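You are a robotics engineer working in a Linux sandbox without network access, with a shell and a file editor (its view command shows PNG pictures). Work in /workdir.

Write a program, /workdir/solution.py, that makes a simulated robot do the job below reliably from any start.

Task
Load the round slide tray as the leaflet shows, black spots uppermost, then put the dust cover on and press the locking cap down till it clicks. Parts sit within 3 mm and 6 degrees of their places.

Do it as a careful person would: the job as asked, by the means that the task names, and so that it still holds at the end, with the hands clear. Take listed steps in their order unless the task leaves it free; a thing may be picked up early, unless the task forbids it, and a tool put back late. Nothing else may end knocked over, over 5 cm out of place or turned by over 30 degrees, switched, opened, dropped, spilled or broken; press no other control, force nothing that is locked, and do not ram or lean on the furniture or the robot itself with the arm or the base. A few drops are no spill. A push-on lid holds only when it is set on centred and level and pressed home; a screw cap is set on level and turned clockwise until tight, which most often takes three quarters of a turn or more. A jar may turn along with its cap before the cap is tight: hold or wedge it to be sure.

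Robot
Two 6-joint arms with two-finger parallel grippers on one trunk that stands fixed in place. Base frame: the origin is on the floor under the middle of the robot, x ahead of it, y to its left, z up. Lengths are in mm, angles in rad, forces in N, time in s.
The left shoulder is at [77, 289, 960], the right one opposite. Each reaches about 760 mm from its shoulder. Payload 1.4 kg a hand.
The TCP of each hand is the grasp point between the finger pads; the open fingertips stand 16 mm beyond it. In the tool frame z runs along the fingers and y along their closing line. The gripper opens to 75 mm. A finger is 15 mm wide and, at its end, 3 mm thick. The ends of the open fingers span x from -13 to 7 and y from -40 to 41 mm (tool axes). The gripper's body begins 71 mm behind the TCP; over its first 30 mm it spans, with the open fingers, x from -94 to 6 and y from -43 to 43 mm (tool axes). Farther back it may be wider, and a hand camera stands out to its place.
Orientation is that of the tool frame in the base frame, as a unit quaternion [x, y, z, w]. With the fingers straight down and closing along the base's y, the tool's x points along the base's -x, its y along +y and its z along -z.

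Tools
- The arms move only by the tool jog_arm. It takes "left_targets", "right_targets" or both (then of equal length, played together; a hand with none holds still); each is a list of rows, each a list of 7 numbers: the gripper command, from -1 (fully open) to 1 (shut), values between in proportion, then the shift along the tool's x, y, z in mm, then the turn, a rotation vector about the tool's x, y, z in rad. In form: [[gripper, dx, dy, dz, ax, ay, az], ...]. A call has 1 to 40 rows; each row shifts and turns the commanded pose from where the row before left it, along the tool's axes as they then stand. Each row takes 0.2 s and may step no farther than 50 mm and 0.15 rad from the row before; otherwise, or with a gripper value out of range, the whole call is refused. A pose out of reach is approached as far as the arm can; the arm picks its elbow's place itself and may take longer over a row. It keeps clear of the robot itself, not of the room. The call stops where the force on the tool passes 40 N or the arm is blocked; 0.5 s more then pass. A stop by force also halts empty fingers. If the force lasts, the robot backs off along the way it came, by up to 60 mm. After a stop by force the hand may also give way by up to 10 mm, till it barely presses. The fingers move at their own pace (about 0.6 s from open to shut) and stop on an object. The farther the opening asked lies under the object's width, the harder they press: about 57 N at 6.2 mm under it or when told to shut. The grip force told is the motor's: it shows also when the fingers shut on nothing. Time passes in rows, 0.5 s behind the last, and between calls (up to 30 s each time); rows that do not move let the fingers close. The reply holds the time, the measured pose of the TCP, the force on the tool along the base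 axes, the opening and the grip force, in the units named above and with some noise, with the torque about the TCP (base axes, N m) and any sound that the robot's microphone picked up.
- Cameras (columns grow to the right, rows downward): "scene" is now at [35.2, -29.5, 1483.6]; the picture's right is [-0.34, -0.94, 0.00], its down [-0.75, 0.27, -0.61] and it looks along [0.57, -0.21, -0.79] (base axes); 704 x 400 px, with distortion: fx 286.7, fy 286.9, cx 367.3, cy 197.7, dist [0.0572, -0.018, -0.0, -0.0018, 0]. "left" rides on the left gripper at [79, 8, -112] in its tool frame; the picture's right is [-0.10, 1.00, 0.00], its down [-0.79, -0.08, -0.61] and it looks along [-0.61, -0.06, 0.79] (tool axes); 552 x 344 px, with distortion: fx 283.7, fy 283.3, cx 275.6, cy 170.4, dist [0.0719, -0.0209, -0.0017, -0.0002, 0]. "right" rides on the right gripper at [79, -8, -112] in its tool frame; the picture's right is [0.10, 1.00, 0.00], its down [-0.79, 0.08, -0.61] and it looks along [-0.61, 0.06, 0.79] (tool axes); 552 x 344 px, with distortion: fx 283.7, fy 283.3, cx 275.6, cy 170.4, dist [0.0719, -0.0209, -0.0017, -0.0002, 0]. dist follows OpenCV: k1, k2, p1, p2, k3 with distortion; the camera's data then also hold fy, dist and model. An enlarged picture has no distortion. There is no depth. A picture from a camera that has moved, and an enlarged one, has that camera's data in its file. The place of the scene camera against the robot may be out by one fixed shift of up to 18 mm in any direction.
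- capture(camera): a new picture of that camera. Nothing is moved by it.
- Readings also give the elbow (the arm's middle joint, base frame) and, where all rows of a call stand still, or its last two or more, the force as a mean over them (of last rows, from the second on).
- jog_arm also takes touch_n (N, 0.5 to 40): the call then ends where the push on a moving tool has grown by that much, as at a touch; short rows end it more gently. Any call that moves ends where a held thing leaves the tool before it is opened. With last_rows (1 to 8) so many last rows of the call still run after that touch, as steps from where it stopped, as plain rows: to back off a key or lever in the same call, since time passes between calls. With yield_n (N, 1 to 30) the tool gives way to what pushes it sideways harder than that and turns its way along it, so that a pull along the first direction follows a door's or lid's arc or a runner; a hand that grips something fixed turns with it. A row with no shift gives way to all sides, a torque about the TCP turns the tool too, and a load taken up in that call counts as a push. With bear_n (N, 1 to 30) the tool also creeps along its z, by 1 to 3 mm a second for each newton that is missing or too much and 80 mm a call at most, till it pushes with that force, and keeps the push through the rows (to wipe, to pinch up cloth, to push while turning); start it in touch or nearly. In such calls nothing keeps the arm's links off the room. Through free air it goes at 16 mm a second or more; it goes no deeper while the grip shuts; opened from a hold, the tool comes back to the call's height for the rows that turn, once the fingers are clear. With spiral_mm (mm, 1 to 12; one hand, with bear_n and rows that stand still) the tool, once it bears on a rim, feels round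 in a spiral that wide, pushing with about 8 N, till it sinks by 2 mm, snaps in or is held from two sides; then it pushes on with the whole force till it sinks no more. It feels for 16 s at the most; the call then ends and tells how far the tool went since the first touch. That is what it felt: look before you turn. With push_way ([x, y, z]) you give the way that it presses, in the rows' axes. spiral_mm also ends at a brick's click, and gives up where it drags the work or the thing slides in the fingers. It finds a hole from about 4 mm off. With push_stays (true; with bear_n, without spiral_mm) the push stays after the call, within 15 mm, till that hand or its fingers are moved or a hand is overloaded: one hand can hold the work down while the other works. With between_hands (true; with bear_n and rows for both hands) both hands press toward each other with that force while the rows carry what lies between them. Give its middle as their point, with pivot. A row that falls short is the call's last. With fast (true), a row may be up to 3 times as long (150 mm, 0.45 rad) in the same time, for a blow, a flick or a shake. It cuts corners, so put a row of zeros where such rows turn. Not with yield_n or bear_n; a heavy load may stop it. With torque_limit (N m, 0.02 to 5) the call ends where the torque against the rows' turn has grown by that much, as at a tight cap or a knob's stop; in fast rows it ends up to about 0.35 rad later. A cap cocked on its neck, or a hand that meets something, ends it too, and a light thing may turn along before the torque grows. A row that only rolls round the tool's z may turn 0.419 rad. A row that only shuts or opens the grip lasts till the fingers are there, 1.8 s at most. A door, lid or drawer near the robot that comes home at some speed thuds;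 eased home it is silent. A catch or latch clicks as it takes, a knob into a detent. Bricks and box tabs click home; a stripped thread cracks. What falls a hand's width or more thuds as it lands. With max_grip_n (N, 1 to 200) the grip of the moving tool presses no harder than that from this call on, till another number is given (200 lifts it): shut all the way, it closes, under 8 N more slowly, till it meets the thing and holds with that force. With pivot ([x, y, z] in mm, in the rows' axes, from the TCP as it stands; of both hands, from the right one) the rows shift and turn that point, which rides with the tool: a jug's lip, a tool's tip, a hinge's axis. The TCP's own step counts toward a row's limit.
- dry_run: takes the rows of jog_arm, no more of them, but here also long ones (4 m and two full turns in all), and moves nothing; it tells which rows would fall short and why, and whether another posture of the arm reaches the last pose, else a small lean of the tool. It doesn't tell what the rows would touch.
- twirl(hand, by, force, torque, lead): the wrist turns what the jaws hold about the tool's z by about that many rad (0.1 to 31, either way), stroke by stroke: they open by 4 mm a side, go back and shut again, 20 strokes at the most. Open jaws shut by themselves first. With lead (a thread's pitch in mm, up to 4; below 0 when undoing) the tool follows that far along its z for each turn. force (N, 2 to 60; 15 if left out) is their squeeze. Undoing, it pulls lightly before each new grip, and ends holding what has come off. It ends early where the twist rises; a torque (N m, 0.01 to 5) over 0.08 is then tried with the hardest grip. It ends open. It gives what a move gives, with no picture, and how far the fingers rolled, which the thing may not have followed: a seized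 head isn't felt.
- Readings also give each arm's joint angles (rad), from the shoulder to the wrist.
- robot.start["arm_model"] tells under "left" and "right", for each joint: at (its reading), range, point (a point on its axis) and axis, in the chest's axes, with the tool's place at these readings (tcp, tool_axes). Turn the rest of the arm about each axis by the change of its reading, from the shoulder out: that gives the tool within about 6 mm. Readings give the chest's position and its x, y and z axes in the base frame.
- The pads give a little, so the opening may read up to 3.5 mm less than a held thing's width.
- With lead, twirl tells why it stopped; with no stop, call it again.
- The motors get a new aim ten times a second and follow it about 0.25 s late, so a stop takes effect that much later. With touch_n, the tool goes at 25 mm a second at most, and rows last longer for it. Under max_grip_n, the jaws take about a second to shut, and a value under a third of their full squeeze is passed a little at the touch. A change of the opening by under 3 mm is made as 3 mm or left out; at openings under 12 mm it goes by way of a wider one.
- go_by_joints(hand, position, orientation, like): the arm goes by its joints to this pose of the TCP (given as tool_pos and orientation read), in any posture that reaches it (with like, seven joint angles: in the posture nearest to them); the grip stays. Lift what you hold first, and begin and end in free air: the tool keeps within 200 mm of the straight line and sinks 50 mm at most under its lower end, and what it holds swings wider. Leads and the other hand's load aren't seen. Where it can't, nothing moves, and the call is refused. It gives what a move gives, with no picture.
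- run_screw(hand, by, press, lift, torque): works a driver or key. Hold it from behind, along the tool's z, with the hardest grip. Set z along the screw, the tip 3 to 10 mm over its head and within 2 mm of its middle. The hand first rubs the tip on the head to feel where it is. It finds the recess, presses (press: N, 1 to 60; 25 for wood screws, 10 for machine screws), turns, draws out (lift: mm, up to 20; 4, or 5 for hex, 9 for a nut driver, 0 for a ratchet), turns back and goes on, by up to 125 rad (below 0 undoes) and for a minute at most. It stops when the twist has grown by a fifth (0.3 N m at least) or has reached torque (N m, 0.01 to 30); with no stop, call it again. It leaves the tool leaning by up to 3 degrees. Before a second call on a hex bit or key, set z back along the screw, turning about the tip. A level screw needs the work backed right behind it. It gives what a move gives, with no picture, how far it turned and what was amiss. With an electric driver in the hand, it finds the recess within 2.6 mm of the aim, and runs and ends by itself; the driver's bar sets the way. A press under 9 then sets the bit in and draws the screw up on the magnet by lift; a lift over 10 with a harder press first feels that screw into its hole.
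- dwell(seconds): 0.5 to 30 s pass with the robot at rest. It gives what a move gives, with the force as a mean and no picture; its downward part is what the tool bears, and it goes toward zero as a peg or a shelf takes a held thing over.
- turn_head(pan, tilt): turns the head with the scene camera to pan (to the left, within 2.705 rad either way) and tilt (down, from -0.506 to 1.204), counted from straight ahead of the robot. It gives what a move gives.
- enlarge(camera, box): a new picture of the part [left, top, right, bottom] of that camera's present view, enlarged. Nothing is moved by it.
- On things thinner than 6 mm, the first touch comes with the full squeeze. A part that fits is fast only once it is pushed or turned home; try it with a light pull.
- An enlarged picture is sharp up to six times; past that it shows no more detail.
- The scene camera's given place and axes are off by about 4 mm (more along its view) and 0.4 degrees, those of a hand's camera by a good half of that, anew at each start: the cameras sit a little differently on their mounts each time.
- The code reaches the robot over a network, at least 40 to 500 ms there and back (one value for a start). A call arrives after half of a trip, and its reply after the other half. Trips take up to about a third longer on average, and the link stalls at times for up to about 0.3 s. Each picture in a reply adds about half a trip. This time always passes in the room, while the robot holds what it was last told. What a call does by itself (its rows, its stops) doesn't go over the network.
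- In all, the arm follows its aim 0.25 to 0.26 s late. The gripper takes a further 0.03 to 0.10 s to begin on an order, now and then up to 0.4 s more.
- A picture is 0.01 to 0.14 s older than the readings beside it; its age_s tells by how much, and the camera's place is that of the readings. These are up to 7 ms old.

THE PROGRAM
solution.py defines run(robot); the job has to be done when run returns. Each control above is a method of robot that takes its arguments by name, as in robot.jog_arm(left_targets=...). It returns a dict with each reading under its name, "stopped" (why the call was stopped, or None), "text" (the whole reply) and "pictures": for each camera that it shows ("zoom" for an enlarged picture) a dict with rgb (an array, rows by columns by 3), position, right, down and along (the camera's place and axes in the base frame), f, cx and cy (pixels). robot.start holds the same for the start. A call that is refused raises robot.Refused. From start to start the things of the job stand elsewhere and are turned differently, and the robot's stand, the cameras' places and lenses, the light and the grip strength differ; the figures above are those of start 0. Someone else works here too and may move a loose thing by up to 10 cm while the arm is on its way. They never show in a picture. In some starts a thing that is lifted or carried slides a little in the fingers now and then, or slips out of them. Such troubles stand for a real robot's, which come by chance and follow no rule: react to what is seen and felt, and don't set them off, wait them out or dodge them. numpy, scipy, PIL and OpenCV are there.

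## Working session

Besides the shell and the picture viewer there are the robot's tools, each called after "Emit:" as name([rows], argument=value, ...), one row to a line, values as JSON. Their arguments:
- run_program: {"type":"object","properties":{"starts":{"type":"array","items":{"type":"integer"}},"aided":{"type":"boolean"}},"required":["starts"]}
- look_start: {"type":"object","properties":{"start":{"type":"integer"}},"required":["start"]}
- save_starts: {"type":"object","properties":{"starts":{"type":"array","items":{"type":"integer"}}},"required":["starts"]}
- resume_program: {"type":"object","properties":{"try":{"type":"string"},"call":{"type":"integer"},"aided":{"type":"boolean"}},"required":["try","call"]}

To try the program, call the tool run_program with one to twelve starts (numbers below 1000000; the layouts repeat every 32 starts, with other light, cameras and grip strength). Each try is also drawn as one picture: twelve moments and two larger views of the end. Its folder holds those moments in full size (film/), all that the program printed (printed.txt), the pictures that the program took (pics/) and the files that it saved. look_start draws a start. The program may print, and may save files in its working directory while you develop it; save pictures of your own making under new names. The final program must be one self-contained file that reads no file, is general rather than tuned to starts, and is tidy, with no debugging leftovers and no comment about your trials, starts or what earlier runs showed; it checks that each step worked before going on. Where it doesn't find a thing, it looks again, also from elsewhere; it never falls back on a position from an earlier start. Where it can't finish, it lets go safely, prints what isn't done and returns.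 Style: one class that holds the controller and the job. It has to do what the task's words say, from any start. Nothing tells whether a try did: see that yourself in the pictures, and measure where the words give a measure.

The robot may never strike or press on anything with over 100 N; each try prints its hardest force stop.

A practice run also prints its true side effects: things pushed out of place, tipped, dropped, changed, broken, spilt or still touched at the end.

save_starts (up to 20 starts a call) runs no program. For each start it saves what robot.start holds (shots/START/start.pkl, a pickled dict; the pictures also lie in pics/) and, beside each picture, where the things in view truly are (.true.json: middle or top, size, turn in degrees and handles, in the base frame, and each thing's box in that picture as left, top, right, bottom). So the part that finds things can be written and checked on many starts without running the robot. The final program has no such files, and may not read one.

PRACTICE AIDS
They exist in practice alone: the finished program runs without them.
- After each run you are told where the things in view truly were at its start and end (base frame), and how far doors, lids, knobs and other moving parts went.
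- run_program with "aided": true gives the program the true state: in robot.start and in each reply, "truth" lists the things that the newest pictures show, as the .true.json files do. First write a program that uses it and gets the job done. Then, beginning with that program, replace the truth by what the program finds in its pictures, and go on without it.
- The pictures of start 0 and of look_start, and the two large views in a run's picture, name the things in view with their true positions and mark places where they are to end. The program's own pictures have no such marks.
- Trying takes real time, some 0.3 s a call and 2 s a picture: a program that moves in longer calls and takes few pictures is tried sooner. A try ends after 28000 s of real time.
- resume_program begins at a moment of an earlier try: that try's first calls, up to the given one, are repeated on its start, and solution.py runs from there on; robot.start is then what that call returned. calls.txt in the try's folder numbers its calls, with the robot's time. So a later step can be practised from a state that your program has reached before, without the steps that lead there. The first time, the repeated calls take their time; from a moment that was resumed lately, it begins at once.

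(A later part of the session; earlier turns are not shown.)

```bash
cd /workdir/dev; cat p4_ctrl.py
```

```text
# ---------------------------------------------------------------- controller and job

HANDS = ("left", "right")
OTHER = {"left": "right", "right": "left"}
THINGS = ("tray", "rack", "cover", "cap") + ORDER

# What is estimated for an arm, with its scatter before the first look: the joints' offsets and
# gains, the foot's shift, the camera's shift and turn on its mount, and the tool's play, which
# changes as the arm moves. SAG is how far each joint gives per mm of lever beyond LEVER.
OFFSETS, GAINS, FOOT, MOUNT, PLAY = slice(0, 6), slice(6, 12), slice(12, 15), slice(15, 21), slice(21, 27)
ARM_DOUBT = np.array([0.015, 0.01, 0.01, 0.03, 0.035, 0.045] + [0.007] * 6 + [8, 5, 2]
                     + [1.7] * 3 + [0.003] * 3 + [0.9] * 3 + [0.003] * 3)
SAG, LEVER = np.array([0, 1.7e-5, 2.1e-5, 5e-5, 0, 0]), np.array([0, 400, 280, 120, 0, 0])
DOUBTS = {"left": ARM_DOUBT, "right": ARM_DOUBT, "scene": [10.0] * 3 + [0.006] * 3, "table": [2.0],
          **{thing: [0.0] * 6 for thing in THINGS}}

# How far a thing may shift and turn in its own frame, by what carries it.
ON_TABLE = np.array([25.0, 25.0, 0, 0, 0, 0.12])
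IN_SLOT = np.array([4.0, 0.7, 2.0, 0.03, 0.04, 0.015])
IN_PINCH = np.array([4.0, 0.15, 4.0, 0.006, 0.12, 0.006])
IN_GRIP = np.array([2.5, 2.5, 2.5, 0.04, 0.04, 0])
ON_PIN = np.array([2.0, 2.0, 8.0, 0.04, 0.04, 0])

# The least count and share of edge points that must agree for a thing to count as seen.
SEEN = {"tray": (40, 0.5), "rack": (30, 0.6), "cover": (25, 0.5), "cap": (14, 0.55), **dict.fromkeys(ORDER, (12, 0.5))}

# The height at which a hand crosses the table.
CROSSING = TABLE + 160
# Where things are held: a slide in its own frame, the others by height over their foot.
SLIDE_HOLD, PIN_HOLD, COVER_HOLD, CAP_HOLD = np.array([0, 0, 16.0]), 75.0, 28.5, 13.0
# The heights at which the cover and the cap end on the tray.
ON_TRAY = {"cover": 42.0, "cap": 76.0}


class SlideTrayJob:
    """Keeps an estimate of the arms and the parts, moves the arms by it, and does the job's steps."""

    def __init__(self, robot):
        self.robot, self.now = robot, robot.start
        self.arms = {hand: make_arm(robot.start, hand) for hand in HANDS}
        self.read = {}
        self.take(robot.start)
        self.aim = dict(self.read)
        self.lead = {hand: np.zeros(6) for hand in HANDS}
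        self.jaws = {hand: robot.start[hand + "_width"] for hand in HANDS}
        self.lens = {hand: make_view(robot.start["pictures"][hand]) for hand in HANDS}
        self.mounts = {hand: inverse(self.read[hand]) @ self.lens[hand].pose for hand in HANDS}
        for hand in HANDS:
            self.lens[hand].camera = hand
        ends = np.cumsum([len(doubt) for doubt in DOUBTS.values()])
        self.part = {name: np.arange(end - len(doubt), end) for (name, doubt), end in zip(DOUBTS.items(), ends)}
        self.state = np.zeros(ends[-1])
        self.doubt = np.diag(np.concatenate(list(DOUBTS.values())) ** 2)
        self.carrier, self.rest, self.freedom = {}, {}, {}
        self.racked, self.loaded, self.done = {}, [], []

    # ------------------------------------------------------------ the estimate

    def take(self, reply):
        self.now = reply
        for hand in HANDS:
            rotation = Rotation.from_quat(reply[hand + "_orientation"]).as_matrix()
            self.read[hand] = frame(reply[hand + "_tool_pos"], rotation)

    def joints(self, hand):
        return np.array(self.now[hand + "_joint angles"])[JOINTS]

    def correction(self, hand, joints, state):
        """Takes a pose of the tool as it is read to where it truly is."""
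        arm, values = self.arms[hand], state[self.part[hand]]
        read, slope = forward(arm, joints)
        error = values[OFFSETS] + values[GAINS] * (joints - arm.at) - SAG * (slope[2] + LEVER)
        return frame(values[FOOT]) @ forward(arm, joints + error)[0] @ inverse(read)

    def place(self, thing, state=None):
        """The true pose of a hand, the table or a thing."""
        state = self.state if state is None else state
        values = state[self.part[thing]]
        if thing == "table":
            return frame(Z * (TABLE + values[0]))
        if thing in HANDS:
            return self.correction(thing, self.joints(thing), state) @ self.read[thing] @ nudge(values[PLAY])
        return self.place(self.carrier[thing], state) @ self.rest[thing] @ nudge(values)

    def spot(self, thing):
        return self.place(thing)[:3, 3]

    def held(self, hand):
        return next((thing for thing, carrier in self.carrier.items() if carrier == hand), None)

    def put(self, thing, carrier, pose, freedom, share=1.0, pivot=(0, 0, 0)):
        """Believe a thing to have this pose on a carrier, to within a share of its freedom about a pivot."""
        if carrier == "table" and thing not in ORDER:
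            pose = upright([*pose[:2, 3], self.spot("table")[2]], heading(pose[:3, 0]))
        lever = np.eye(6)
        lever[:3, 3:] = np.cross(pivot, np.eye(3)).T
        self.carrier[thing], self.rest[thing] = carrier, inverse(self.place(carrier)) @ pose
        self.freedom[thing] = lever @ np.diag(freedom ** 2) @ lever.T
        part = self.part[thing]
        self.state[part] = self.doubt[part, :] = self.doubt[:, part] = 0
        self.loosen(thing, share)

    def loosen(self, thing, share):
        """Allow that a thing has moved by this share of its freedom."""
        self.doubt[np.ix_(self.part[thing], self.part[thing])] += self.freedom[thing] * share ** 2

    def forget_play(self, hand, before):
        step = step_of(inverse(before) @ self.read[hand])
        kept = math.exp(-(np.linalg.norm(step[:3]) + 200 * np.linalg.norm(step[3:])) / 200)
        part = self.part[hand][PLAY]
        self.state[part] *= kept
        self.doubt[part, :] *= kept
        self.doubt[:, part] *= kept
        self.doubt[part, part] += (1 - kept ** 2) * ARM_DOUBT[PLAY] ** 2

    def eye(self, view, state):
        """The true pose of the camera that took the latest picture."""
        values = state[self.part[view.camera]]
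        if view.camera == "scene":
            return frame(values[:3]) @ view.read @ frame(rotation=turn(values[3:]))
        return self.place(view.camera, state) @ self.mounts[view.camera] @ nudge(values[MOUNT])

    def sight(self, view, thing, state):
        """A thing's pose in a camera's frame, and how that changes with the estimate."""
        chain = [thing]
        while chain[-1] in self.carrier:
            chain.append(self.carrier[chain[-1]])
        eye, pose = self.eye(view, state), self.place(thing, state)
        slope = np.zeros((6, len(state)))
        for name in {view.camera, *chain}:
            for i in self.part[name]:
                other = state + 1e-4 * (np.arange(len(state)) == i)
                moved_eye = self.eye(view, other) if name == view.camera else eye
                moved_pose = self.place(thing, other) if name in chain else pose
                slope[:, i] = step_of(inverse(pose) @ eye @ inverse(moved_eye) @ moved_pose) / 1e-4
        return inverse(eye) @ pose, slope

    def learn(self, view, thing, fit):
        """Work a fit into the estimate by an iterated Kalman step; a large surprise means the thing has moved."""
        measured = inverse(view.pose) @ fit.pose
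        noise = np.diag([0.8 if view.camera == "scene" else 0.25] * 3 + [0.002 if thing == "tray" else 0.006] * 3) ** 2
        state = self.state
        for _ in range(2):
            seen, slope = self.sight(view, thing, state)
            miss = step_of(inverse(seen) @ measured) + slope @ (state - self.state)
            for share in (0, 0.3, 1, 3) if state is self.state else (0,):
                self.loosen(thing, share)
                trust = np.linalg.solve(np.eye(6) + fit.firmness @ (slope @ self.doubt @ slope.T + noise), fit.firmness)
                self.trace("surprise", share, miss @ trust @ miss)
                if miss @ trust @ miss < 20:
                    break
            gain = self.doubt @ slope.T @ trust
            state = self.state + gain @ miss
        self.state = state
        self.doubt = self.doubt - gain @ slope @ self.doubt
        self.doubt = (self.doubt + self.doubt.T) / 2
        view.pose = self.eye(view, state)

    def trace(self, *args):
        pass

    # ------------------------------------------------------------ looking

    def picture(self, camera, box=None):
        if box is None:
            view = make_view(self.robot.capture(camera=camera)["pictures"][camera])
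        else:
            view = make_view(self.robot.enlarge(camera=camera, box=box)["pictures"]["zoom"])
        view.camera, view.read = camera, view.pose
        if camera in HANDS:
            self.read[camera] = view.read @ inverse(self.mounts[camera])
        view.pose = self.eye(view, self.state)
        self.mask(view)
        return view

    def close_up(self, view, points, margin):
        """A new picture of the part of an earlier view that holds these points, no finer than the models."""
        if view.camera in HANDS:
            view.pose = self.eye(view, self.state)
        size, pixels = np.array(view.clear.shape[::-1]), project(view, points)
        scale = view.f[0] / np.linalg.norm(points.mean(0) - view.pose[:3, 3])
        share = max(((np.ptp(pixels, axis=0) + 2 * margin * scale) / size).max(), 0.4 * scale, 1 / 6)
        if share > 0.75:
            return self.picture(view.camera)
        corner = np.clip((pixels.min(0) + pixels.max(0) - share * size) / 2, 0, size * (1 - share))
        return self.picture(view.camera, np.r_[corner, corner + share * size].astype(int).tolist())

    def mask(self, view, sought=None):
        """Mark what the hands and their loads hide in a picture."""
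        view.clear[:] = 1
        for hand in HANDS:
            load, tool = self.held(hand), self.place(hand)
            pieces = [apply(tool, piece) for piece in hand_pieces(max(self.now[hand + "_width"], 3.0))]
            if load and load == sought and hand == view.camera and load != "cover":
                pieces = []
            if load not in (None, sought, "cover"):
                pieces.append(apply(self.place(load), corners(load)))
            for piece in pieces:
                if apply(inverse(view.pose), piece)[:, 2].min() > 5:
                    blank(view, piece, 5 if hand == view.camera else 3)

    def outline(self, view, thing):
        """A thing's edge model, less what other things hide."""
        if thing not in ORDER:
            return {"tray": lambda eye: tray_edges(eye, self.loaded), "rack": lambda eye: rack_edges(eye, self.racked),
                    "cover": cover_edges, "cap": cap_edges}[thing]
        back = inverse(self.place(thing))
        others = [back @ self.place(colour) for colour in ORDER if colour != thing]
        to_tray, to_rack = (inverse(back @ self.place(name)) for name in ("tray", "rack"))
        to_tool = inverse(back @ self.place(view.camera)) if self.carrier[thing] == view.camera else None

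        def model(eye):
            edges = slide_edges(eye, thing)
            points = edges[:, :3]
            hidden = (np.abs(apply(to_rack, points)) < [RACK_HALF + 2, 145, RACK_TOP + 2]).all(1)
            for radius, top in ((TRAY_R, RIM_TOP + 1), (HUB_R + 1, HUB_TOP + 1), (PIN_R + 1, PIN_TOP + 1)):
                hidden |= behind_post(apply(to_tray, points), apply(to_tray, eye), radius, top)
            for other in others:
                hidden |= behind_slide(points, eye, other, 1.0)
            if to_tool is not None:
                hidden |= (apply(to_tool, points) @ [0.85, 0, 0.53]) < 15
            return edges[~hidden]
        return model

    def measure(self, view, thing):
        """Fit a thing to a picture near where it is believed to be; False if it isn't seen there."""
        self.mask(view, thing)
        model, (_, slope) = self.outline(view, thing), self.sight(view, thing, self.state)
        spread = slope @ self.doubt @ slope.T + self.freedom[thing] / 2 + np.diag([0.6] * 3 + [0.004] * 3) ** 2
        fit = match(view, self.place(thing), model, spread)
        self.trace("fit", view, thing, fit, model)
        if fit.agree < SEEN[thing][0] or fit.share < SEEN[thing][1]:
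            return False
        if thing == "tray" and "cover" not in self.done:
            steps = tray_steps(view, fit.pose, self.loaded)
            if steps:
                self.trace("steps", steps)
                fit = match(view, fit.pose @ upright(0 * Z, steps * PITCH), model, spread)
                self.put(thing, "table", fit.pose, ON_TABLE)
                if fit.share < SEEN[thing][1]:
                    return False
        self.learn(view, thing, fit)
        return True

    def look(self, hand, *things):
        """Measure these things in one picture of a hand's camera, up to the first that isn't seen."""
        points = np.vstack([apply(self.place(thing), corners(thing)) for thing in things])
        view = self.close_up(self.lens[hand], points, 25)
        return all(self.measure(view, thing) for thing in things)

    def seek(self, thing, view, centre, half):
        """Search a square of the table in a picture, and check the likely places in close-ups."""
        parts, yaws = pattern(thing, self.racked)
        taken = [self.spot(name) for name in ("tray", "cover") if name in self.carrier and name != thing]
        for guess in search(view, parts, yaws, centre, half, 5):
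            if any(np.linalg.norm((guess[:3, 3] - spot)[:2]) < TRAY_R for spot in taken):
                continue
            close = self.close_up(view, apply(guess, corners(thing)), 70)
            for pose in search(close, parts, yaws, guess[:3, 3], 50, 3, 2.0):
                for yaw in (0, 10, -10) if thing == "tray" else (0,):
                    saved = self.state.copy(), self.doubt.copy()
                    self.put(thing, "table", pose @ upright(0 * Z, yaw * DEG), ON_TABLE, 0.3)
                    if self.measure(close, thing) and (thing != "rack" or self.sort_rack(close)):
                        return True
                    self.state, self.doubt = saved
                    close.pose = self.eye(close, self.state)
        return False

    def sort_rack(self, view):
        """Tell the slides in the rack apart, or check those that are known."""
        rack = self.place("rack")
        if "any" not in self.racked.values():
            return all(slide_shows(view, rack @ berth(i), colour) > 0.3 for i, colour in self.racked.items())
        table = np.array([[slide_shows(view, rack @ berth(i), colour) for colour in ORDER] for i in range(8)])
        slots, colours = linear_sum_assignment(-table)
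        if table[slots, colours].min() < 0.3:
            return False
        self.racked = {int(i): ORDER[k] for i, k in zip(slots, colours)}
        for i, colour in self.racked.items():
            self.put(colour, "rack", rack @ berth(i), IN_SLOT, 0.4)
        return True

    def find(self, thing):
        """Find a thing on the table with the scene camera, or failing that with the hands' cameras."""
        self.trace("find", thing)
        centre, half = (self.spot(thing), 200) if thing in self.carrier else (np.array([450, 0, TABLE]), 640)
        centre = np.r_[centre[:2], TABLE]
        self.park()
        for pan, tilt in ((0.0, 1.0), (-0.5, 1.1), (0.5, 1.1)):
            self.take(self.robot.turn_head(pan=pan, tilt=tilt))
            if self.seek(thing, self.picture("scene"), centre, half):
                return
        for hand in HANDS:
            foot = self.arms[hand].points[0]
            for point in (centre, np.r_[foot[:2] + [380, 0], TABLE], np.r_[foot[:2] * [1, 1.4] + [160, 0], TABLE]):
                pose = self.viewpoint(hand, point, 400)
                if pose is not None:
                    self.reach(hand, pose)
                    if self.seek(thing, self.picture(hand), centre, half):
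                        return
            self.park(hand)
        raise RuntimeError(f"the {thing} was not found")

    def inspect(self, hand, thing, swing=0.0, tilt=20 * DEG, distance=260):
        """Measure a thing on the table with a hand's camera, finding it anew if it has been moved."""
        for _ in range(3):
            pose = self.viewpoint(hand, self.spot(thing) + Z * 20, distance, swing, tilt)
            if pose is None:
                raise RuntimeError(f"the {hand} hand can't get a view of the {thing}")
            self.reach(hand, pose)
            if self.look(hand, thing):
                return
            self.find(thing)
        raise RuntimeError(f"the {thing} could not be measured")

    # ------------------------------------------------------------ choosing poses

    def command(self, hand, pose, guess=None):
        """The pose to read and the joint angles at which the tool truly has this pose; no angles if out of reach."""
        joints = solve_joints(self.arms[hand], pose, guess)
        if joints is None:
            return inverse(self.correction(hand, self.joints(hand), self.state)) @ pose, None
        read = inverse(self.correction(hand, joints, self.state)) @ pose
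        return read, solve_joints(self.arms[hand], read, joints)

    def reachable(self, hand, *poses, slack=0.1):
        """Whether the arm has these poses with this slack (rad) in its joints, clear of the table and the robot."""
        arm = self.arms[hand]
        for pose in poses:
            balls, radii = apply(pose, HAND_BALLS[:, :3]), HAND_BALLS[:, 3]
            to_plate = np.linalg.norm(np.maximum(np.abs(balls) - PLATE, 0), axis=1)
            to_foot = np.linalg.norm((balls - arm.points[0])[:, :2], axis=1) - 65
            if (np.minimum(to_plate, to_foot) - radii).min() < 12 or (balls[1:, 2] - radii[1:]).min() < TABLE + 6:
                return False
        for pose in poses:
            joints = self.command(hand, pose)[1]
            if joints is None or min((joints - arm.limits[:, 0]).min(), (arm.limits[:, 1] - joints).min(),
                                     (joints[2] - 0.35) / 2) < slack:
                return False
        return True

    def bearing(self, hand, point):
        return heading(point - self.arms[hand].points[0])

    def viewpoint(self, hand, point, distance, swing=0.0, tilt=20 * DEG, apart_from=None):
        """A pose within reach whose camera has this point in the clear part of its picture, or None."""
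        mount = self.mounts[hand]
        target = apply(mount, unit(np.array([0, -0.3, 1])) * distance)
        ways = [(a, b) for a in np.arange(-90, 91, 15) * DEG for b in np.arange(-30, 51, 10) * DEG]
        for other_swing, other_tilt in sorted(ways, key=lambda way: abs(way[0] - swing) + 1.2 * abs(way[1] - tilt)):
            rotation = pointing(self.bearing(hand, point) + other_swing, other_tilt)
            pose = frame(point - rotation @ target, rotation)
            if pose[2, 3] > TABLE + 95 and (apart_from is None or hand_gap(pose, apart_from) > 65):
                if self.reachable(hand, pose):
                    return pose
        return None

    # ------------------------------------------------------------ moving

    def jog(self, hand, poses, rest=2, **options):
        """Play commanded poses as rows; False if the call was stopped."""
        rows, before = [], self.read[hand]
        for pose in list(poses) + [None] * rest:
            start = self.aim[hand]
            pose = start if pose is None else pose
            step = step_of(inverse(start) @ pose)
            count = int(max(np.linalg.norm(step[:3]) / 48, np.linalg.norm(step[3:]) / 0.145)) + 1
            for share in np.arange(1, count + 1) / count:
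                stop = between(start, pose, share)
                rows.append([np.clip(1 - self.jaws[hand] / 37.5, -1, 1), *step_of(inverse(self.aim[hand]) @ stop)])
                self.aim[hand] = stop
        for first in range(0, len(rows), 40):
            self.take(self.robot.jog_arm(**{hand + "_targets": np.round(rows[first:first + 40], 6).tolist()}, **options))
            if self.now["stopped"]:
                self.trace("stopped", self.now["stopped"])
                self.aim[hand], self.lead[hand] = self.read[hand], np.zeros(6)
                break
        self.forget_play(hand, before)
        return not self.now["stopped"]

    def move(self, hand, *poses, pace=12.0, **options):
        """Take the tool in straight lines through these true poses."""
        way, last, lead = [], self.aim[hand], self.lead[hand]
        for pose in poses:
            goal = frame(lead[:3]) @ self.command(hand, pose, self.joints(hand))[0] @ frame(rotation=turn(lead[3:]))
            step = step_of(inverse(last) @ goal)
            count = int(max(np.linalg.norm(step[:3]), 250 * np.linalg.norm(step[3:])) / pace) + 1
            way += [between(last, goal, share) for share in eased(count)]
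            last = goal
        return self.jog(hand, way, **options)

    def reach(self, hand, pose, pace=32.0):
        """Cross the table to a true pose: up, over by the joints' way, and down."""
        arm, here = self.arms[hand], self.place(hand)
        stops = [pose]
        if np.linalg.norm((pose - here)[:2, 3]) > 40:
            first, last = (raised(end, max(0, CROSSING - end[2, 3])) for end in (here, pose))
            middle = between(first, last, 0.5)
            stops = [stop for stop in (first, middle, last) if self.reachable(hand, stop, slack=0.03)] + stops
        joints = [solve_joints(arm, self.aim[hand], self.joints(hand))] + [self.command(hand, stop)[1] for stop in stops]
        if joints[-1] is None:
            raise RuntimeError(f"a pose is out of the {hand} arm's reach")
        joints = np.array([self.joints(hand) if angles is None else angles for angles in joints])
        steps = [step_of(inverse(forward(arm, a)[0]) @ forward(arm, b)[0]) for a, b in zip(joints, joints[1:])]
        lengths = [max(np.linalg.norm(step[:3]), 330 * np.linalg.norm(step[3:]), 0.01) for step in steps]
        marks = np.r_[0, np.cumsum(np.maximum(lengths, 250 * np.abs(np.diff(joints, axis=0)).max(1)))]
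        way = [forward(arm, [np.interp(share * marks[-1], marks, column) for column in joints.T])[0]
               for share in eased(int(marks[-1] / pace) + 1)]
        self.lead[hand] = np.zeros(6)
        return self.jog(hand, way, rest=3)

    def settle(self, hand, pose, within, gaps=(14, 6), point=PINCH, back=Z, twist=0.022):
        """Bring a point of the tool to where the pose has it, within (across, closing line, height).

        The tool trails its command by the joints' friction, which stays alike while they keep their
        direction; so it halts at these gaps before the pose to learn how far the command must lead.
        """
        across = unit(np.cross(pose[:3, 1], Z))
        axes = np.array([across, np.cross(Z, across), Z])
        for gap in (*gaps, 0, 0, 0, 0):
            goal = frame(back * gap) @ pose
            if not self.move(hand, goal, rest=1):
                return False
            tool = self.place(hand)
            miss = axes @ (apply(goal, point) - apply(tool, point))
            lean = turn_of(tool[:3, :3].T @ goal[:3, :3])
            self.trace("settle", gap, miss, lean)
            if not gap and np.all(np.abs(miss) <= within) and np.linalg.norm(lean) < twist:
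                return True
            miss = np.clip(miss, -8, 8) * (1 if gap else np.abs(miss) > np.array(within) * 0.6)
            self.lead[hand] = self.lead[hand] + 0.75 * np.r_[miss @ axes - tool[:3, :3] @ np.cross(lean, point), lean]
        return False

    def grip(self, hand, width, force=200):
        self.jaws[hand] = width
        self.jog(hand, [], rest=1, max_grip_n=force)
        return self.now[hand + "_width"]

    def park(self, *hands):
        """Take hands (by default both) up and aside, out of the scene camera's way."""
        for hand in hands or HANDS:
            azimuth = (50 if hand == "left" else -50) * DEG
            foot = self.arms[hand].points[0] * [1, 1, 0]
            pose = frame(foot + 230 * radial(np.array(azimuth)) + Z * (TABLE + 330), pointing(azimuth, 30 * DEG))
            if np.linalg.norm(self.spot(hand) - pose[:3, 3]) > 25:
                self.reach(hand, pose)
```

```bash
cd /workdir/dev; cat p5_job.py; cat wrap.py; cat sm.sh; cat t22.py
```

```text
    # ------------------------------------------------------------ holding things

    def carrying(self, thing, pose):
        """The pose of the tool that brings a held thing to this pose."""
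        return pose @ inverse(self.place(thing)) @ self.place(self.carrier[thing])

    def bring(self, thing, pose, within, gaps, point):
        """Lower a held thing till this point of it is within tolerances of where the pose has it."""
        goal = self.carrying(thing, pose)
        return self.settle(self.carrier[thing], goal, within, gaps, apply(inverse(goal) @ pose, point))

    def watch(self, hand, things, azimuth):
        """Measure things with the free hand's camera, as nearly across this direction as it can."""
        other, point = OTHER[hand], self.spot(things[-1])
        across = wrap(2 * (azimuth + math.pi / 2 - self.bearing(other, point))) / 2
        pose = self.viewpoint(other, point, 400, np.clip(across, -0.6, 0.6), 25 * DEG, self.place(hand))
        if pose is None:
            return False
        if np.linalg.norm(self.spot(other) - pose[:3, 3]) > 45 or hand_gap(self.place(other), self.place(hand)) < 40:
            self.reach(other, pose)
        return self.look(other, *things)

    # ------------------------------------------------------------ the tray

    def survey(self):
        """Find all parts, and learn the arms' errors from views of the tray."""
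        self.find("tray")
        self.racked = dict.fromkeys(range(8), "any")
        for thing in ("rack", "cover", "cap"):
            self.find(thing)
        for hand in HANDS:
            for swing, tilt in ((0, 15), (40, 20), (-40, 30)):
                self.inspect(hand, "tray", swing * DEG, tilt * DEG)
            self.park(hand)

    def pin_grasp(self, hand, swing, tilt):
        point = self.spot("tray") + Z * PIN_HOLD
        return taking(point, self.bearing(hand, point) + swing, tilt)

    def turn_tray(self, angle):
        """Turn the tray by its pin, by as much of this angle as one stroke allows."""
        for stroke, tilt, hand in [(np.clip(angle, -most, most), tilt * DEG, hand) for most in (1.7, 1.1, 0.6)
                                   for tilt in range(15, 56, 10) for hand in HANDS[::-1]]:
            poses = [self.pin_grasp(hand, swing, tilt) for swing in np.linspace(-stroke / 2, stroke / 2, 9)]
            if self.reachable(hand, *poses[::4], backed(poses[0], 80), backed(poses[-1], 60)):
                break
        else:
            raise RuntimeError("the tray can't be turned")
        self.trace("turn", hand, stroke / DEG, tilt / DEG)
        self.park(OTHER[hand])
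        self.grip(hand, 40)
        self.reach(hand, backed(poses[0], 80))
        if not self.look(hand, "tray"):
            return self.find("tray")
        poses = [self.pin_grasp(hand, swing, tilt) for swing in np.linspace(-stroke / 2, stroke / 2, 9)]
        self.settle(hand, poses[0], (2, 2, 2.5), (25,), back=-poses[0][:3, 2])
        self.trace("pin", self.grip(hand, 0))
        before, lead = self.place(hand), self.lead[hand]
        self.lead[hand] = lead + np.r_[7 * radial(np.array(self.bearing(hand, before[:3, 3]))) + 15 * Z, 0, 0, 0]
        self.settle(hand, raised(poses[0], 5), (4, 4, 2.5), (), twist=0.1)
        self.move(hand, *(raised(pose, 5) for pose in poses[1:]), pace=30)
        self.trace("rise", apply(self.place(hand), PINCH) - apply(before, PINCH))
        self.lead[hand] = lead
        self.move(hand, poses[-1], pace=6)
        self.trace("rise", apply(self.place(hand), PINCH) - apply(before, PINCH))
        self.put("tray", "table", self.place(hand) @ inverse(before) @ self.place("tray"), ON_TABLE, 0.4)
        self.grip(hand, 40)
        self.move(hand, backed(self.place(hand), 60))
        self.inspect(hand, "tray", stroke / 2)

    # ------------------------------------------------------------ the slides

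    def facings(self, hand, tilt):
        """The swings, from the line of the arm, at which it can set a slide into the tray."""
        tray, swings = self.spot("tray"), []
        for swing in np.arange(-40, 41, 10) * DEG:
            azimuth = self.bearing(hand, tray) + swing
            pose = taking(apply(upright(tray, azimuth + math.pi) @ seat(0), SLIDE_HOLD), azimuth, tilt)
            if self.reachable(hand, pose, raised(pose, 100)):
                swings.append(swing)
        return swings

    def slide_grasp(self, colour, azimuth, tilt):
        """The tool's pose at a standing slide, pointing along it as nearly towards azimuth as it can."""
        pose = self.place(colour)
        return taking(apply(pose, SLIDE_HOLD), azimuth + wrap(2 * (heading(pose[:3, 0]) - azimuth)) / 2, tilt)

    def plan_slide(self, slot):
        """The hand and tilt that best suit a slot's slide, and by how much the tray must first be turned."""
        colour, ways = ORDER[slot], []
        for hand in HANDS:
            bearing = self.bearing(hand, self.spot(colour))
            swing = wrap(heading((self.place("tray") @ seat(slot))[:3, 0]) - self.bearing(hand, self.spot("tray")))
            for tilt in np.arange(25, 56, 5) * DEG:
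                grasp = self.slide_grasp(colour, bearing, tilt)
                if self.reachable(hand, grasp, backed(grasp, 55), raised(grasp, 70)):
                    swings = self.facings(hand, tilt)
                    if len(swings) > 3:
                        angle = 0.0 if swings[0] - 0.07 < swing < swings[-1] + 0.07 else wrap(swings[-1] - 0.17 - swing)
                        askew = abs(wrap(heading(grasp[:3, 2]) - bearing))
                        ways.append((tilt + 0.3 * askew - 0.04 * len(swings) + 0.15 * bool(angle), hand, tilt, angle))
        if not ways:
            raise RuntimeError(f"no arm can take the {colour} slide to the tray")
        return min(ways)[1:]

    def pick_slide(self, hand, colour, tilt):
        """Pinch a standing slide near its top and lift it out; False if the hand comes away empty."""
        base, bearing = self.carrier[colour], self.bearing(hand, self.spot(colour))
        self.park(OTHER[hand])
        self.grip(hand, 24)
        self.reach(hand, backed(self.slide_grasp(colour, bearing, tilt), 55))
        if not self.look(hand, base, colour):
            self.find(base)
            return False
        grasp = self.slide_grasp(colour, bearing, tilt)
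        self.settle(hand, grasp, (2.0, 1.0, 2.0), (22, 8), back=-grasp[:3, 2])
        width = self.grip(hand, 0)
        self.trace("pinched", width)
        if not 0.8 < width < 6:
            self.grip(hand, 24)
            self.move(hand, backed(grasp, 55))
            return False
        tool = self.place(hand)
        local = inverse(tool) @ self.place(colour)
        up = unit(local[:3, 2] * [1, 0, 1])
        self.put(colour, hand, tool @ frame(local[:3, 3] * [1, 0, 1], np.c_[np.cross(Y, up), Y, up]), IN_PINCH, 0.3, SLIDE_HOLD)
        self.racked = {index: other for index, other in self.racked.items() if other != colour}
        self.loaded = [slot for slot in self.loaded if ORDER[slot] != colour]
        self.move(hand, raised(grasp, 25), raised(grasp, 70))
        self.trace("lifted", self.now[hand + "_width"])
        assert self.now[hand + "_width"] > 0.8
        return True

    def insert_slide(self, hand, slot):
        """Lower the held slide into its slot, a little inward of the outer wall, and let go of it."""
        colour, foot = ORDER[slot], -Z * SLIDE / 2

        def over(height, shift=(-0.4, 0)):
            return self.place("tray") @ seat(slot) @ frame([*shift, height])

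        self.reach(hand, self.carrying(colour, over(100)))
        if not self.look(hand, "tray", colour):
            raise RuntimeError("lost at the tray")
        shift = np.array([-0.4, 0])
        for attempt in range(8):
            if attempt % 2 == 0:
                self.bring(colour, over(43), (9, 9, 9), (12,), foot)
                self.watch(hand, ("tray", colour), heading(over(0)[:3, 0]))
                self.look(hand, "tray", colour)
            self.bring(colour, over(32, shift), (1.0, 0.7, 4.0), (5,), foot)
            self.move(hand, self.carrying(colour, over(14, shift)), pace=5)
            miss = apply(inverse(over(14)) @ self.place(colour), foot) - foot
            self.trace("entered", miss)
            if miss[2] < 7:
                break
            shift = np.clip(shift / 2 - 0.4 * miss[:2], -1.5, 1.5)
            self.move(hand, self.carrying(colour, over(52)))
        else:
            raise RuntimeError("blocked")
        self.bring(colour, over(-0.5), (3, 3, 1.5), (), foot)
        self.grip(hand, 13)
        self.put(colour, "tray", over(0, (0, 0)), IN_SLOT, 0.5)
        self.loaded.append(slot)
        self.move(hand, backed(self.place(hand), 50))
        self.look(hand, "tray", colour)
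        self.watch(hand, ("tray", colour), heading(over(0)[:3, 0]))
        miss = step_of(inverse(over(0, (0, 0))) @ self.place(colour))
        self.trace("seated", colour, miss[:3], miss[3:] / DEG)

    def load(self, slot):
        colour = ORDER[slot]
        for _ in range(8):
            hand, tilt, angle = self.plan_slide(slot)
            self.trace("plan", colour, hand, tilt / DEG, angle / DEG)
            if angle:
                self.turn_tray(angle)
            elif self.pick_slide(hand, colour, tilt):
                return self.insert_slide(hand, slot)
        raise RuntimeError(f"the {colour} slide could not be loaded")

    # ------------------------------------------------------------ the cover and the cap

    def plan_round(self, thing, hold):
        """The hand, tilt and swings that best suit taking a round thing at this height and setting it on the pin."""
        swings = sorted(np.arange(-90, 91, 30) * DEG, key=abs)
        spots = self.spot(thing) + Z * hold, self.spot("tray") + Z * (ON_TRAY[thing] + hold)
        for tilt in sorted(np.arange(-30, 51, 5) * DEG, key=lambda tilt: abs(tilt - 16 * DEG)):
            for hand in sorted(HANDS, key=lambda hand: np.linalg.norm(spots[0] - self.arms[hand].points[0])):
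                ways = [next((swing for swing in swings
                              for pose in [taking(spot, self.bearing(hand, spot) + swing, tilt)]
                              if self.reachable(hand, pose, backed(pose, 50), raised(pose, 70))), None) for spot in spots]
                if None not in ways:
                    return hand, tilt, *ways
        return None

    def pick_round(self, hand, thing, hold, width, swing, tilt):
        """Grip a round thing of this width at this height and lift it; False if the hand comes away empty."""
        self.park(OTHER[hand])
        self.grip(hand, width + 26)
        self.inspect(hand, thing, swing, tilt, 230)
        spot = self.spot(thing) + Z * hold
        grasp = taking(spot, self.bearing(hand, spot) + swing, tilt)
        self.reach(hand, backed(grasp, 50))
        self.look(hand, thing)
        grasp = taking(self.spot(thing) + Z * hold, self.bearing(hand, spot) + swing, tilt)
        self.settle(hand, grasp, (1.5, 1.5, 1.5), (22, 8), back=-grasp[:3, 2])
        read = self.grip(hand, 0)
        self.trace("gripped", read)
        if not width - 5 < read < width + 3:
            self.grip(hand, width + 26)
            self.move(hand, backed(grasp, 50))
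            return False
        pose = self.place(thing)
        aside = apply(inverse(self.place(hand)), apply(pose, Z * hold))[1]
        self.put(thing, hand, frame(-aside * self.place(hand)[:3, 1]) @ pose, IN_GRIP, 0.4, Z * hold)
        self.move(hand, raised(grasp, 70))
        self.trace("lifted", self.now[hand + "_width"])
        return True

    def set_on_pin(self, hand, thing, clear, swing):
        """Lower the held thing over the pin; at the height clear its hole is just above the tip."""
        def over(height, shift=(0, 0)):
            pose, tool = self.place(thing), self.place(hand)
            yaw = self.bearing(hand, self.spot("tray")) + swing + math.pi / 2 - heading(tool[:3, 1])
            return upright(self.spot("tray") + [*shift, height], heading(pose[:3, 0]) + yaw)

        self.reach(hand, self.carrying(thing, over(clear + 45)))
        self.look(hand, "tray", thing)
        self.bring(thing, over(clear + 15), (9, 9, 9), (12,), Z * 10)
        self.watch(hand, ("tray", thing), self.bearing(hand, self.spot("tray")) + swing)
        self.look(hand, "tray", thing)
        self.bring(thing, over(clear + 4), (1.0, 1.0, 4.0), (5,), Z * 10)
        self.move(hand, self.carrying(thing, over(clear - 14)), pace=5)
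        self.trace("entered", apply(inverse(over(clear - 14)), self.spot(thing)))
        return over

    def fit_cover(self):
        self.park()
        hand, tilt, first, second = self.plan_round("cover", COVER_HOLD)
        self.trace("plan", hand, tilt / DEG, first / DEG, second / DEG)
        self.inspect(hand, "tray")
        assert self.pick_round(hand, "cover", COVER_HOLD, 2 * KNOB_R, first, tilt)
        over = self.set_on_pin(hand, "cover", PIN_TOP - 16, second)
        self.bring("cover", over(ON_TRAY["cover"] - 2), (5, 5, 2.5), (), Z * 10)
        self.trace("down", apply(inverse(over(0)), self.spot("cover")))
        pose = over(ON_TRAY["cover"])
        self.grip(hand, 66)
        self.put("cover", "tray", pose, ON_PIN, 0.5)
        self.done.append("cover")
        self.move(hand, backed(self.place(hand), 60))
        self.look(hand, "tray", "cover")
        self.watch(hand, ("tray", "cover"), self.bearing(hand, self.spot("tray")) + second)
        self.trace("cover at", apply(inverse(self.place("tray")), self.spot("cover")))

    def lock_cap(self):
        self.park()
        hand, tilt, first, second = self.plan_round("cap", CAP_HOLD)
        self.trace("plan", hand, tilt / DEG, first / DEG, second / DEG)
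        self.inspect(hand, "tray")
        assert self.pick_round(hand, "cap", CAP_HOLD, 2 * CAP_R, first, tilt)
        over = self.set_on_pin(hand, "cap", PIN_TOP, second)
        for depth in range(12, 100, 12):
            self.move(hand, self.carrying("cap", over(ON_TRAY["cap"] - depth)))
            self.trace("press", depth, self.now[hand + "_wrist_force"], self.now.get("heard"), apply(inverse(over(0)), self.spot("cap")))
            if self.now.get("heard") or self.now[hand + "_wrist_force"][2] > 30:
                break
        self.move(hand, self.carrying("cap", over(ON_TRAY["cap"] + 1)))
        pose = over(ON_TRAY["cap"])
        self.grip(hand, 52)
        self.put("cap", "tray", pose, ON_PIN, 0.5)
        self.move(hand, backed(self.place(hand), 60))
        self.look(hand, "tray", "cover", "cap")
        self.trace("cap at", apply(inverse(self.place("tray")), self.spot("cap")))
        self.park()
import sys,pickle,time,copy,traceback; sys.path.insert(0,'/workdir/dev')
from sol import *
np.set_printoptions(precision=1,suppress=True,linewidth=190)
NAMES={'tray':'round slide tray','cover':'dust cover','cap':'locking cap','rack':'slide sorter',**{c:c+' slide' for c in ORDER}}
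class Spy:
    def __init__(s,robot): s.r=robot; s.start=robot.start; s.Refused=robot.Refused; s.n=0; s.truth={}
    def __getattr__(s,name):
        f=getattr(s.r,name)
        def g(**k):
            out=f(**k); s.n+=1
            for t in out.get('truth') or []: s.truth[t['name']]=t
            for line in out['text'].split('\n'):
                if any(w in line for w in ('sound','click','thud','heard')): print('   SOUND',s.n,line[:200])
            return out
        return g
class Dev(SlideTrayJob):
    verbose=True
    def __init__(s,robot,snap=None):
        s.log=[]
        if snap: s.robot=Spy(robot); s.now=robot.start; s.restore(snap)
        else: super().__init__(Spy(robot))
    def picture(s,camera,box=None):
        v=super().picture(camera,box); s.log.append(dict(view=v,tag=' '+camera[0],now={k:x for k,x in s.now.items() if k not in('text','pictures')},marks=[],
            places={t:s.place(t) for t in HANDS+tuple(s.carrier)},pose0=v.pose.copy(),loaded=list(s.loaded),racked=dict(s.racked),truth=copy.deepcopy(s.robot.truth),snap=s.snap())); return v
    def snap(s): return copy.deepcopy({k:v for k,v in s.__dict__.items() if k not in('log','robot','now','lens')})
    def tag(s,t,**k): s.log[-1]['tag']+=t; s.log[-1].update(k)
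    def trace(s,kind,*a):
        if kind=='fit':
            view,thing,fit,model=a; i=[x['view'] is view for x in s.log].index(True); e=s.log[i]
            e['tag']+=' '+thing; e['marks'].append(project(view,apply(fit.pose,model(apply(inverse(fit.pose),view.pose[:3,3]))[:,:3])))
            d=step_of(inverse(s.place(thing))@fit.pose)
            print(f"#{i} {view.camera} {thing} n={fit.agree} share={fit.share:.2f}",d[:3],d[3:]/DEG)
        elif kind=='settle':
            if s.verbose: print('    settle',a[0],a[1],a[2]/DEG)
        elif kind=='surprise':
            if a[1]>20: print('    surprise',a[0],round(a[1]))
        elif kind=='stopped':
            print(f'[{s.robot.n}] STOPPED',s.now['text'][:900].replace(chr(10),' | '))
        else: print(f"[{s.robot.n}] t={s.now['clock']}",kind,*[np.round(x,2) if isinstance(x,(float,np.ndarray)) else x for x in a])
    def save(s):
        for e in s.log:
            v=e['view']; v.smooth=None; v.layers={}
        pickle.dump(s.log,open('log.pkl','wb'))
    def mark(s,name):
        pickle.dump(s.snap()|dict(lens=s.lens),open(f'snap_{s.robot.n}_{name}.pkl','wb')); s.trace('MARK',name)
    def restore(s,path):
        now=s.now; s.__dict__.update(pickle.load(open(path,'rb'))); s.take(now); s.robot.n=int(path.split('snap_')[1].split('_')[0])
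    def load(s,slot):
        s.mark(f'slot{slot}'); return super().load(slot)
    def fit_cover(s):
        s.mark('cover'); return super().fit_cover()
    def lock_cap(s):
        s.mark('cap'); return super().lock_cap()
    def cal(s):
        for h in HANDS:
            x=s.state[s.part[h]]; print(h,'off',x[OFFSETS]/DEG,'gain%',x[GAINS]*100,'foot',x[FOOT],'mount',x[MOUNT][:3],x[MOUNT][3:]/DEG)
        print('scene',s.state[s.part['scene']][:3],'table',s.state[s.part['table']])
def dev(robot,go,snap=None):
    out=sys.stdout; sys.stdout=open('trace.txt','w',buffering=1); j=Dev(robot,snap); t0=time.process_time()
    try:
        go(j)
    except Exception: traceback.print_exc(file=sys.stdout); print(traceback.format_exc()[-300:],file=out)
    finally:
        if j.now['clock']<1e9 and 'cap at' not in open('trace.txt').read():
            for c in ('left','right','scene'): j.picture(c)
        j.cal(); print('cpu',time.process_time()-t0,'clock',j.now['clock'],'calls',j.robot.n,'pics',len(j.log)); j.save(); sys.stdout=out
# short summary of traces
for d in /workdir/runs/$(printf %03d $1)_start${2:-*}; do echo "== $d"; awk '/STOPPED|SOUND|surprise|Error|cpu|steps| find |cap at|cover at|press| turn /{print} /share=/{split($5,a,"="); if(a[2]<0.6)print} /entered/{split($0,a,"["); n=split(a[3],b," "); if(b[n]+0>6)print}' $d/trace.txt | grep -v "^\[[0-9]\]\|^\[1[01]\]" | cut -c1-${3:-170}; done
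import pickle,numpy as np,time,sys
from sol import *
class R: pass
def job(n):
    d=f'/workdir/runs/{12 if n<8 else 13:03d}_start{n}'
    tr,start=pickle.load(open(d+'/truth.pkl','rb')); r=R(); r.start=start; j=SlideTrayJob(r)
    for k,name in (('tray','round slide tray'),('cover','dust cover'),('cap','locking cap')):
        j.put(k,'table',upright(tr[name]['centre'],(tr[name]['yaw']-90)*DEG),ON_TABLE)
    a,b=np.array(tr['red slide']['centre']),np.array(tr['white slide']['centre'])
    j.put('rack','table',upright((a+b)/2,heading(a-b)+np.pi/2),ON_TABLE)
    for i,c in enumerate('red orange blue pink green yellow purple white'.split()):
        j.racked[i]=c; j.put(c,'rack',j.place('rack')@berth(i),IN_SLOT)
    return j
if __name__=='__main__':
  for n in range(16):
    j=job(n); t=time.time(); out=[]
    for th,h in (('cover',COVER_HOLD),('cap',CAP_HOLD)):
        p=j.plan_round(th,h); out.append(p and (p[0][0],*[round(x/DEG) for x in p[1:]]))
    sl=[]
    for s in range(8):
        try: p=j.plan_slide(s); sl.append(p[0][0]+str(round(p[1]/DEG)))
        except RuntimeError: sl.append('--')
    print(n,out,*sl,round(time.time()-t,1))
```

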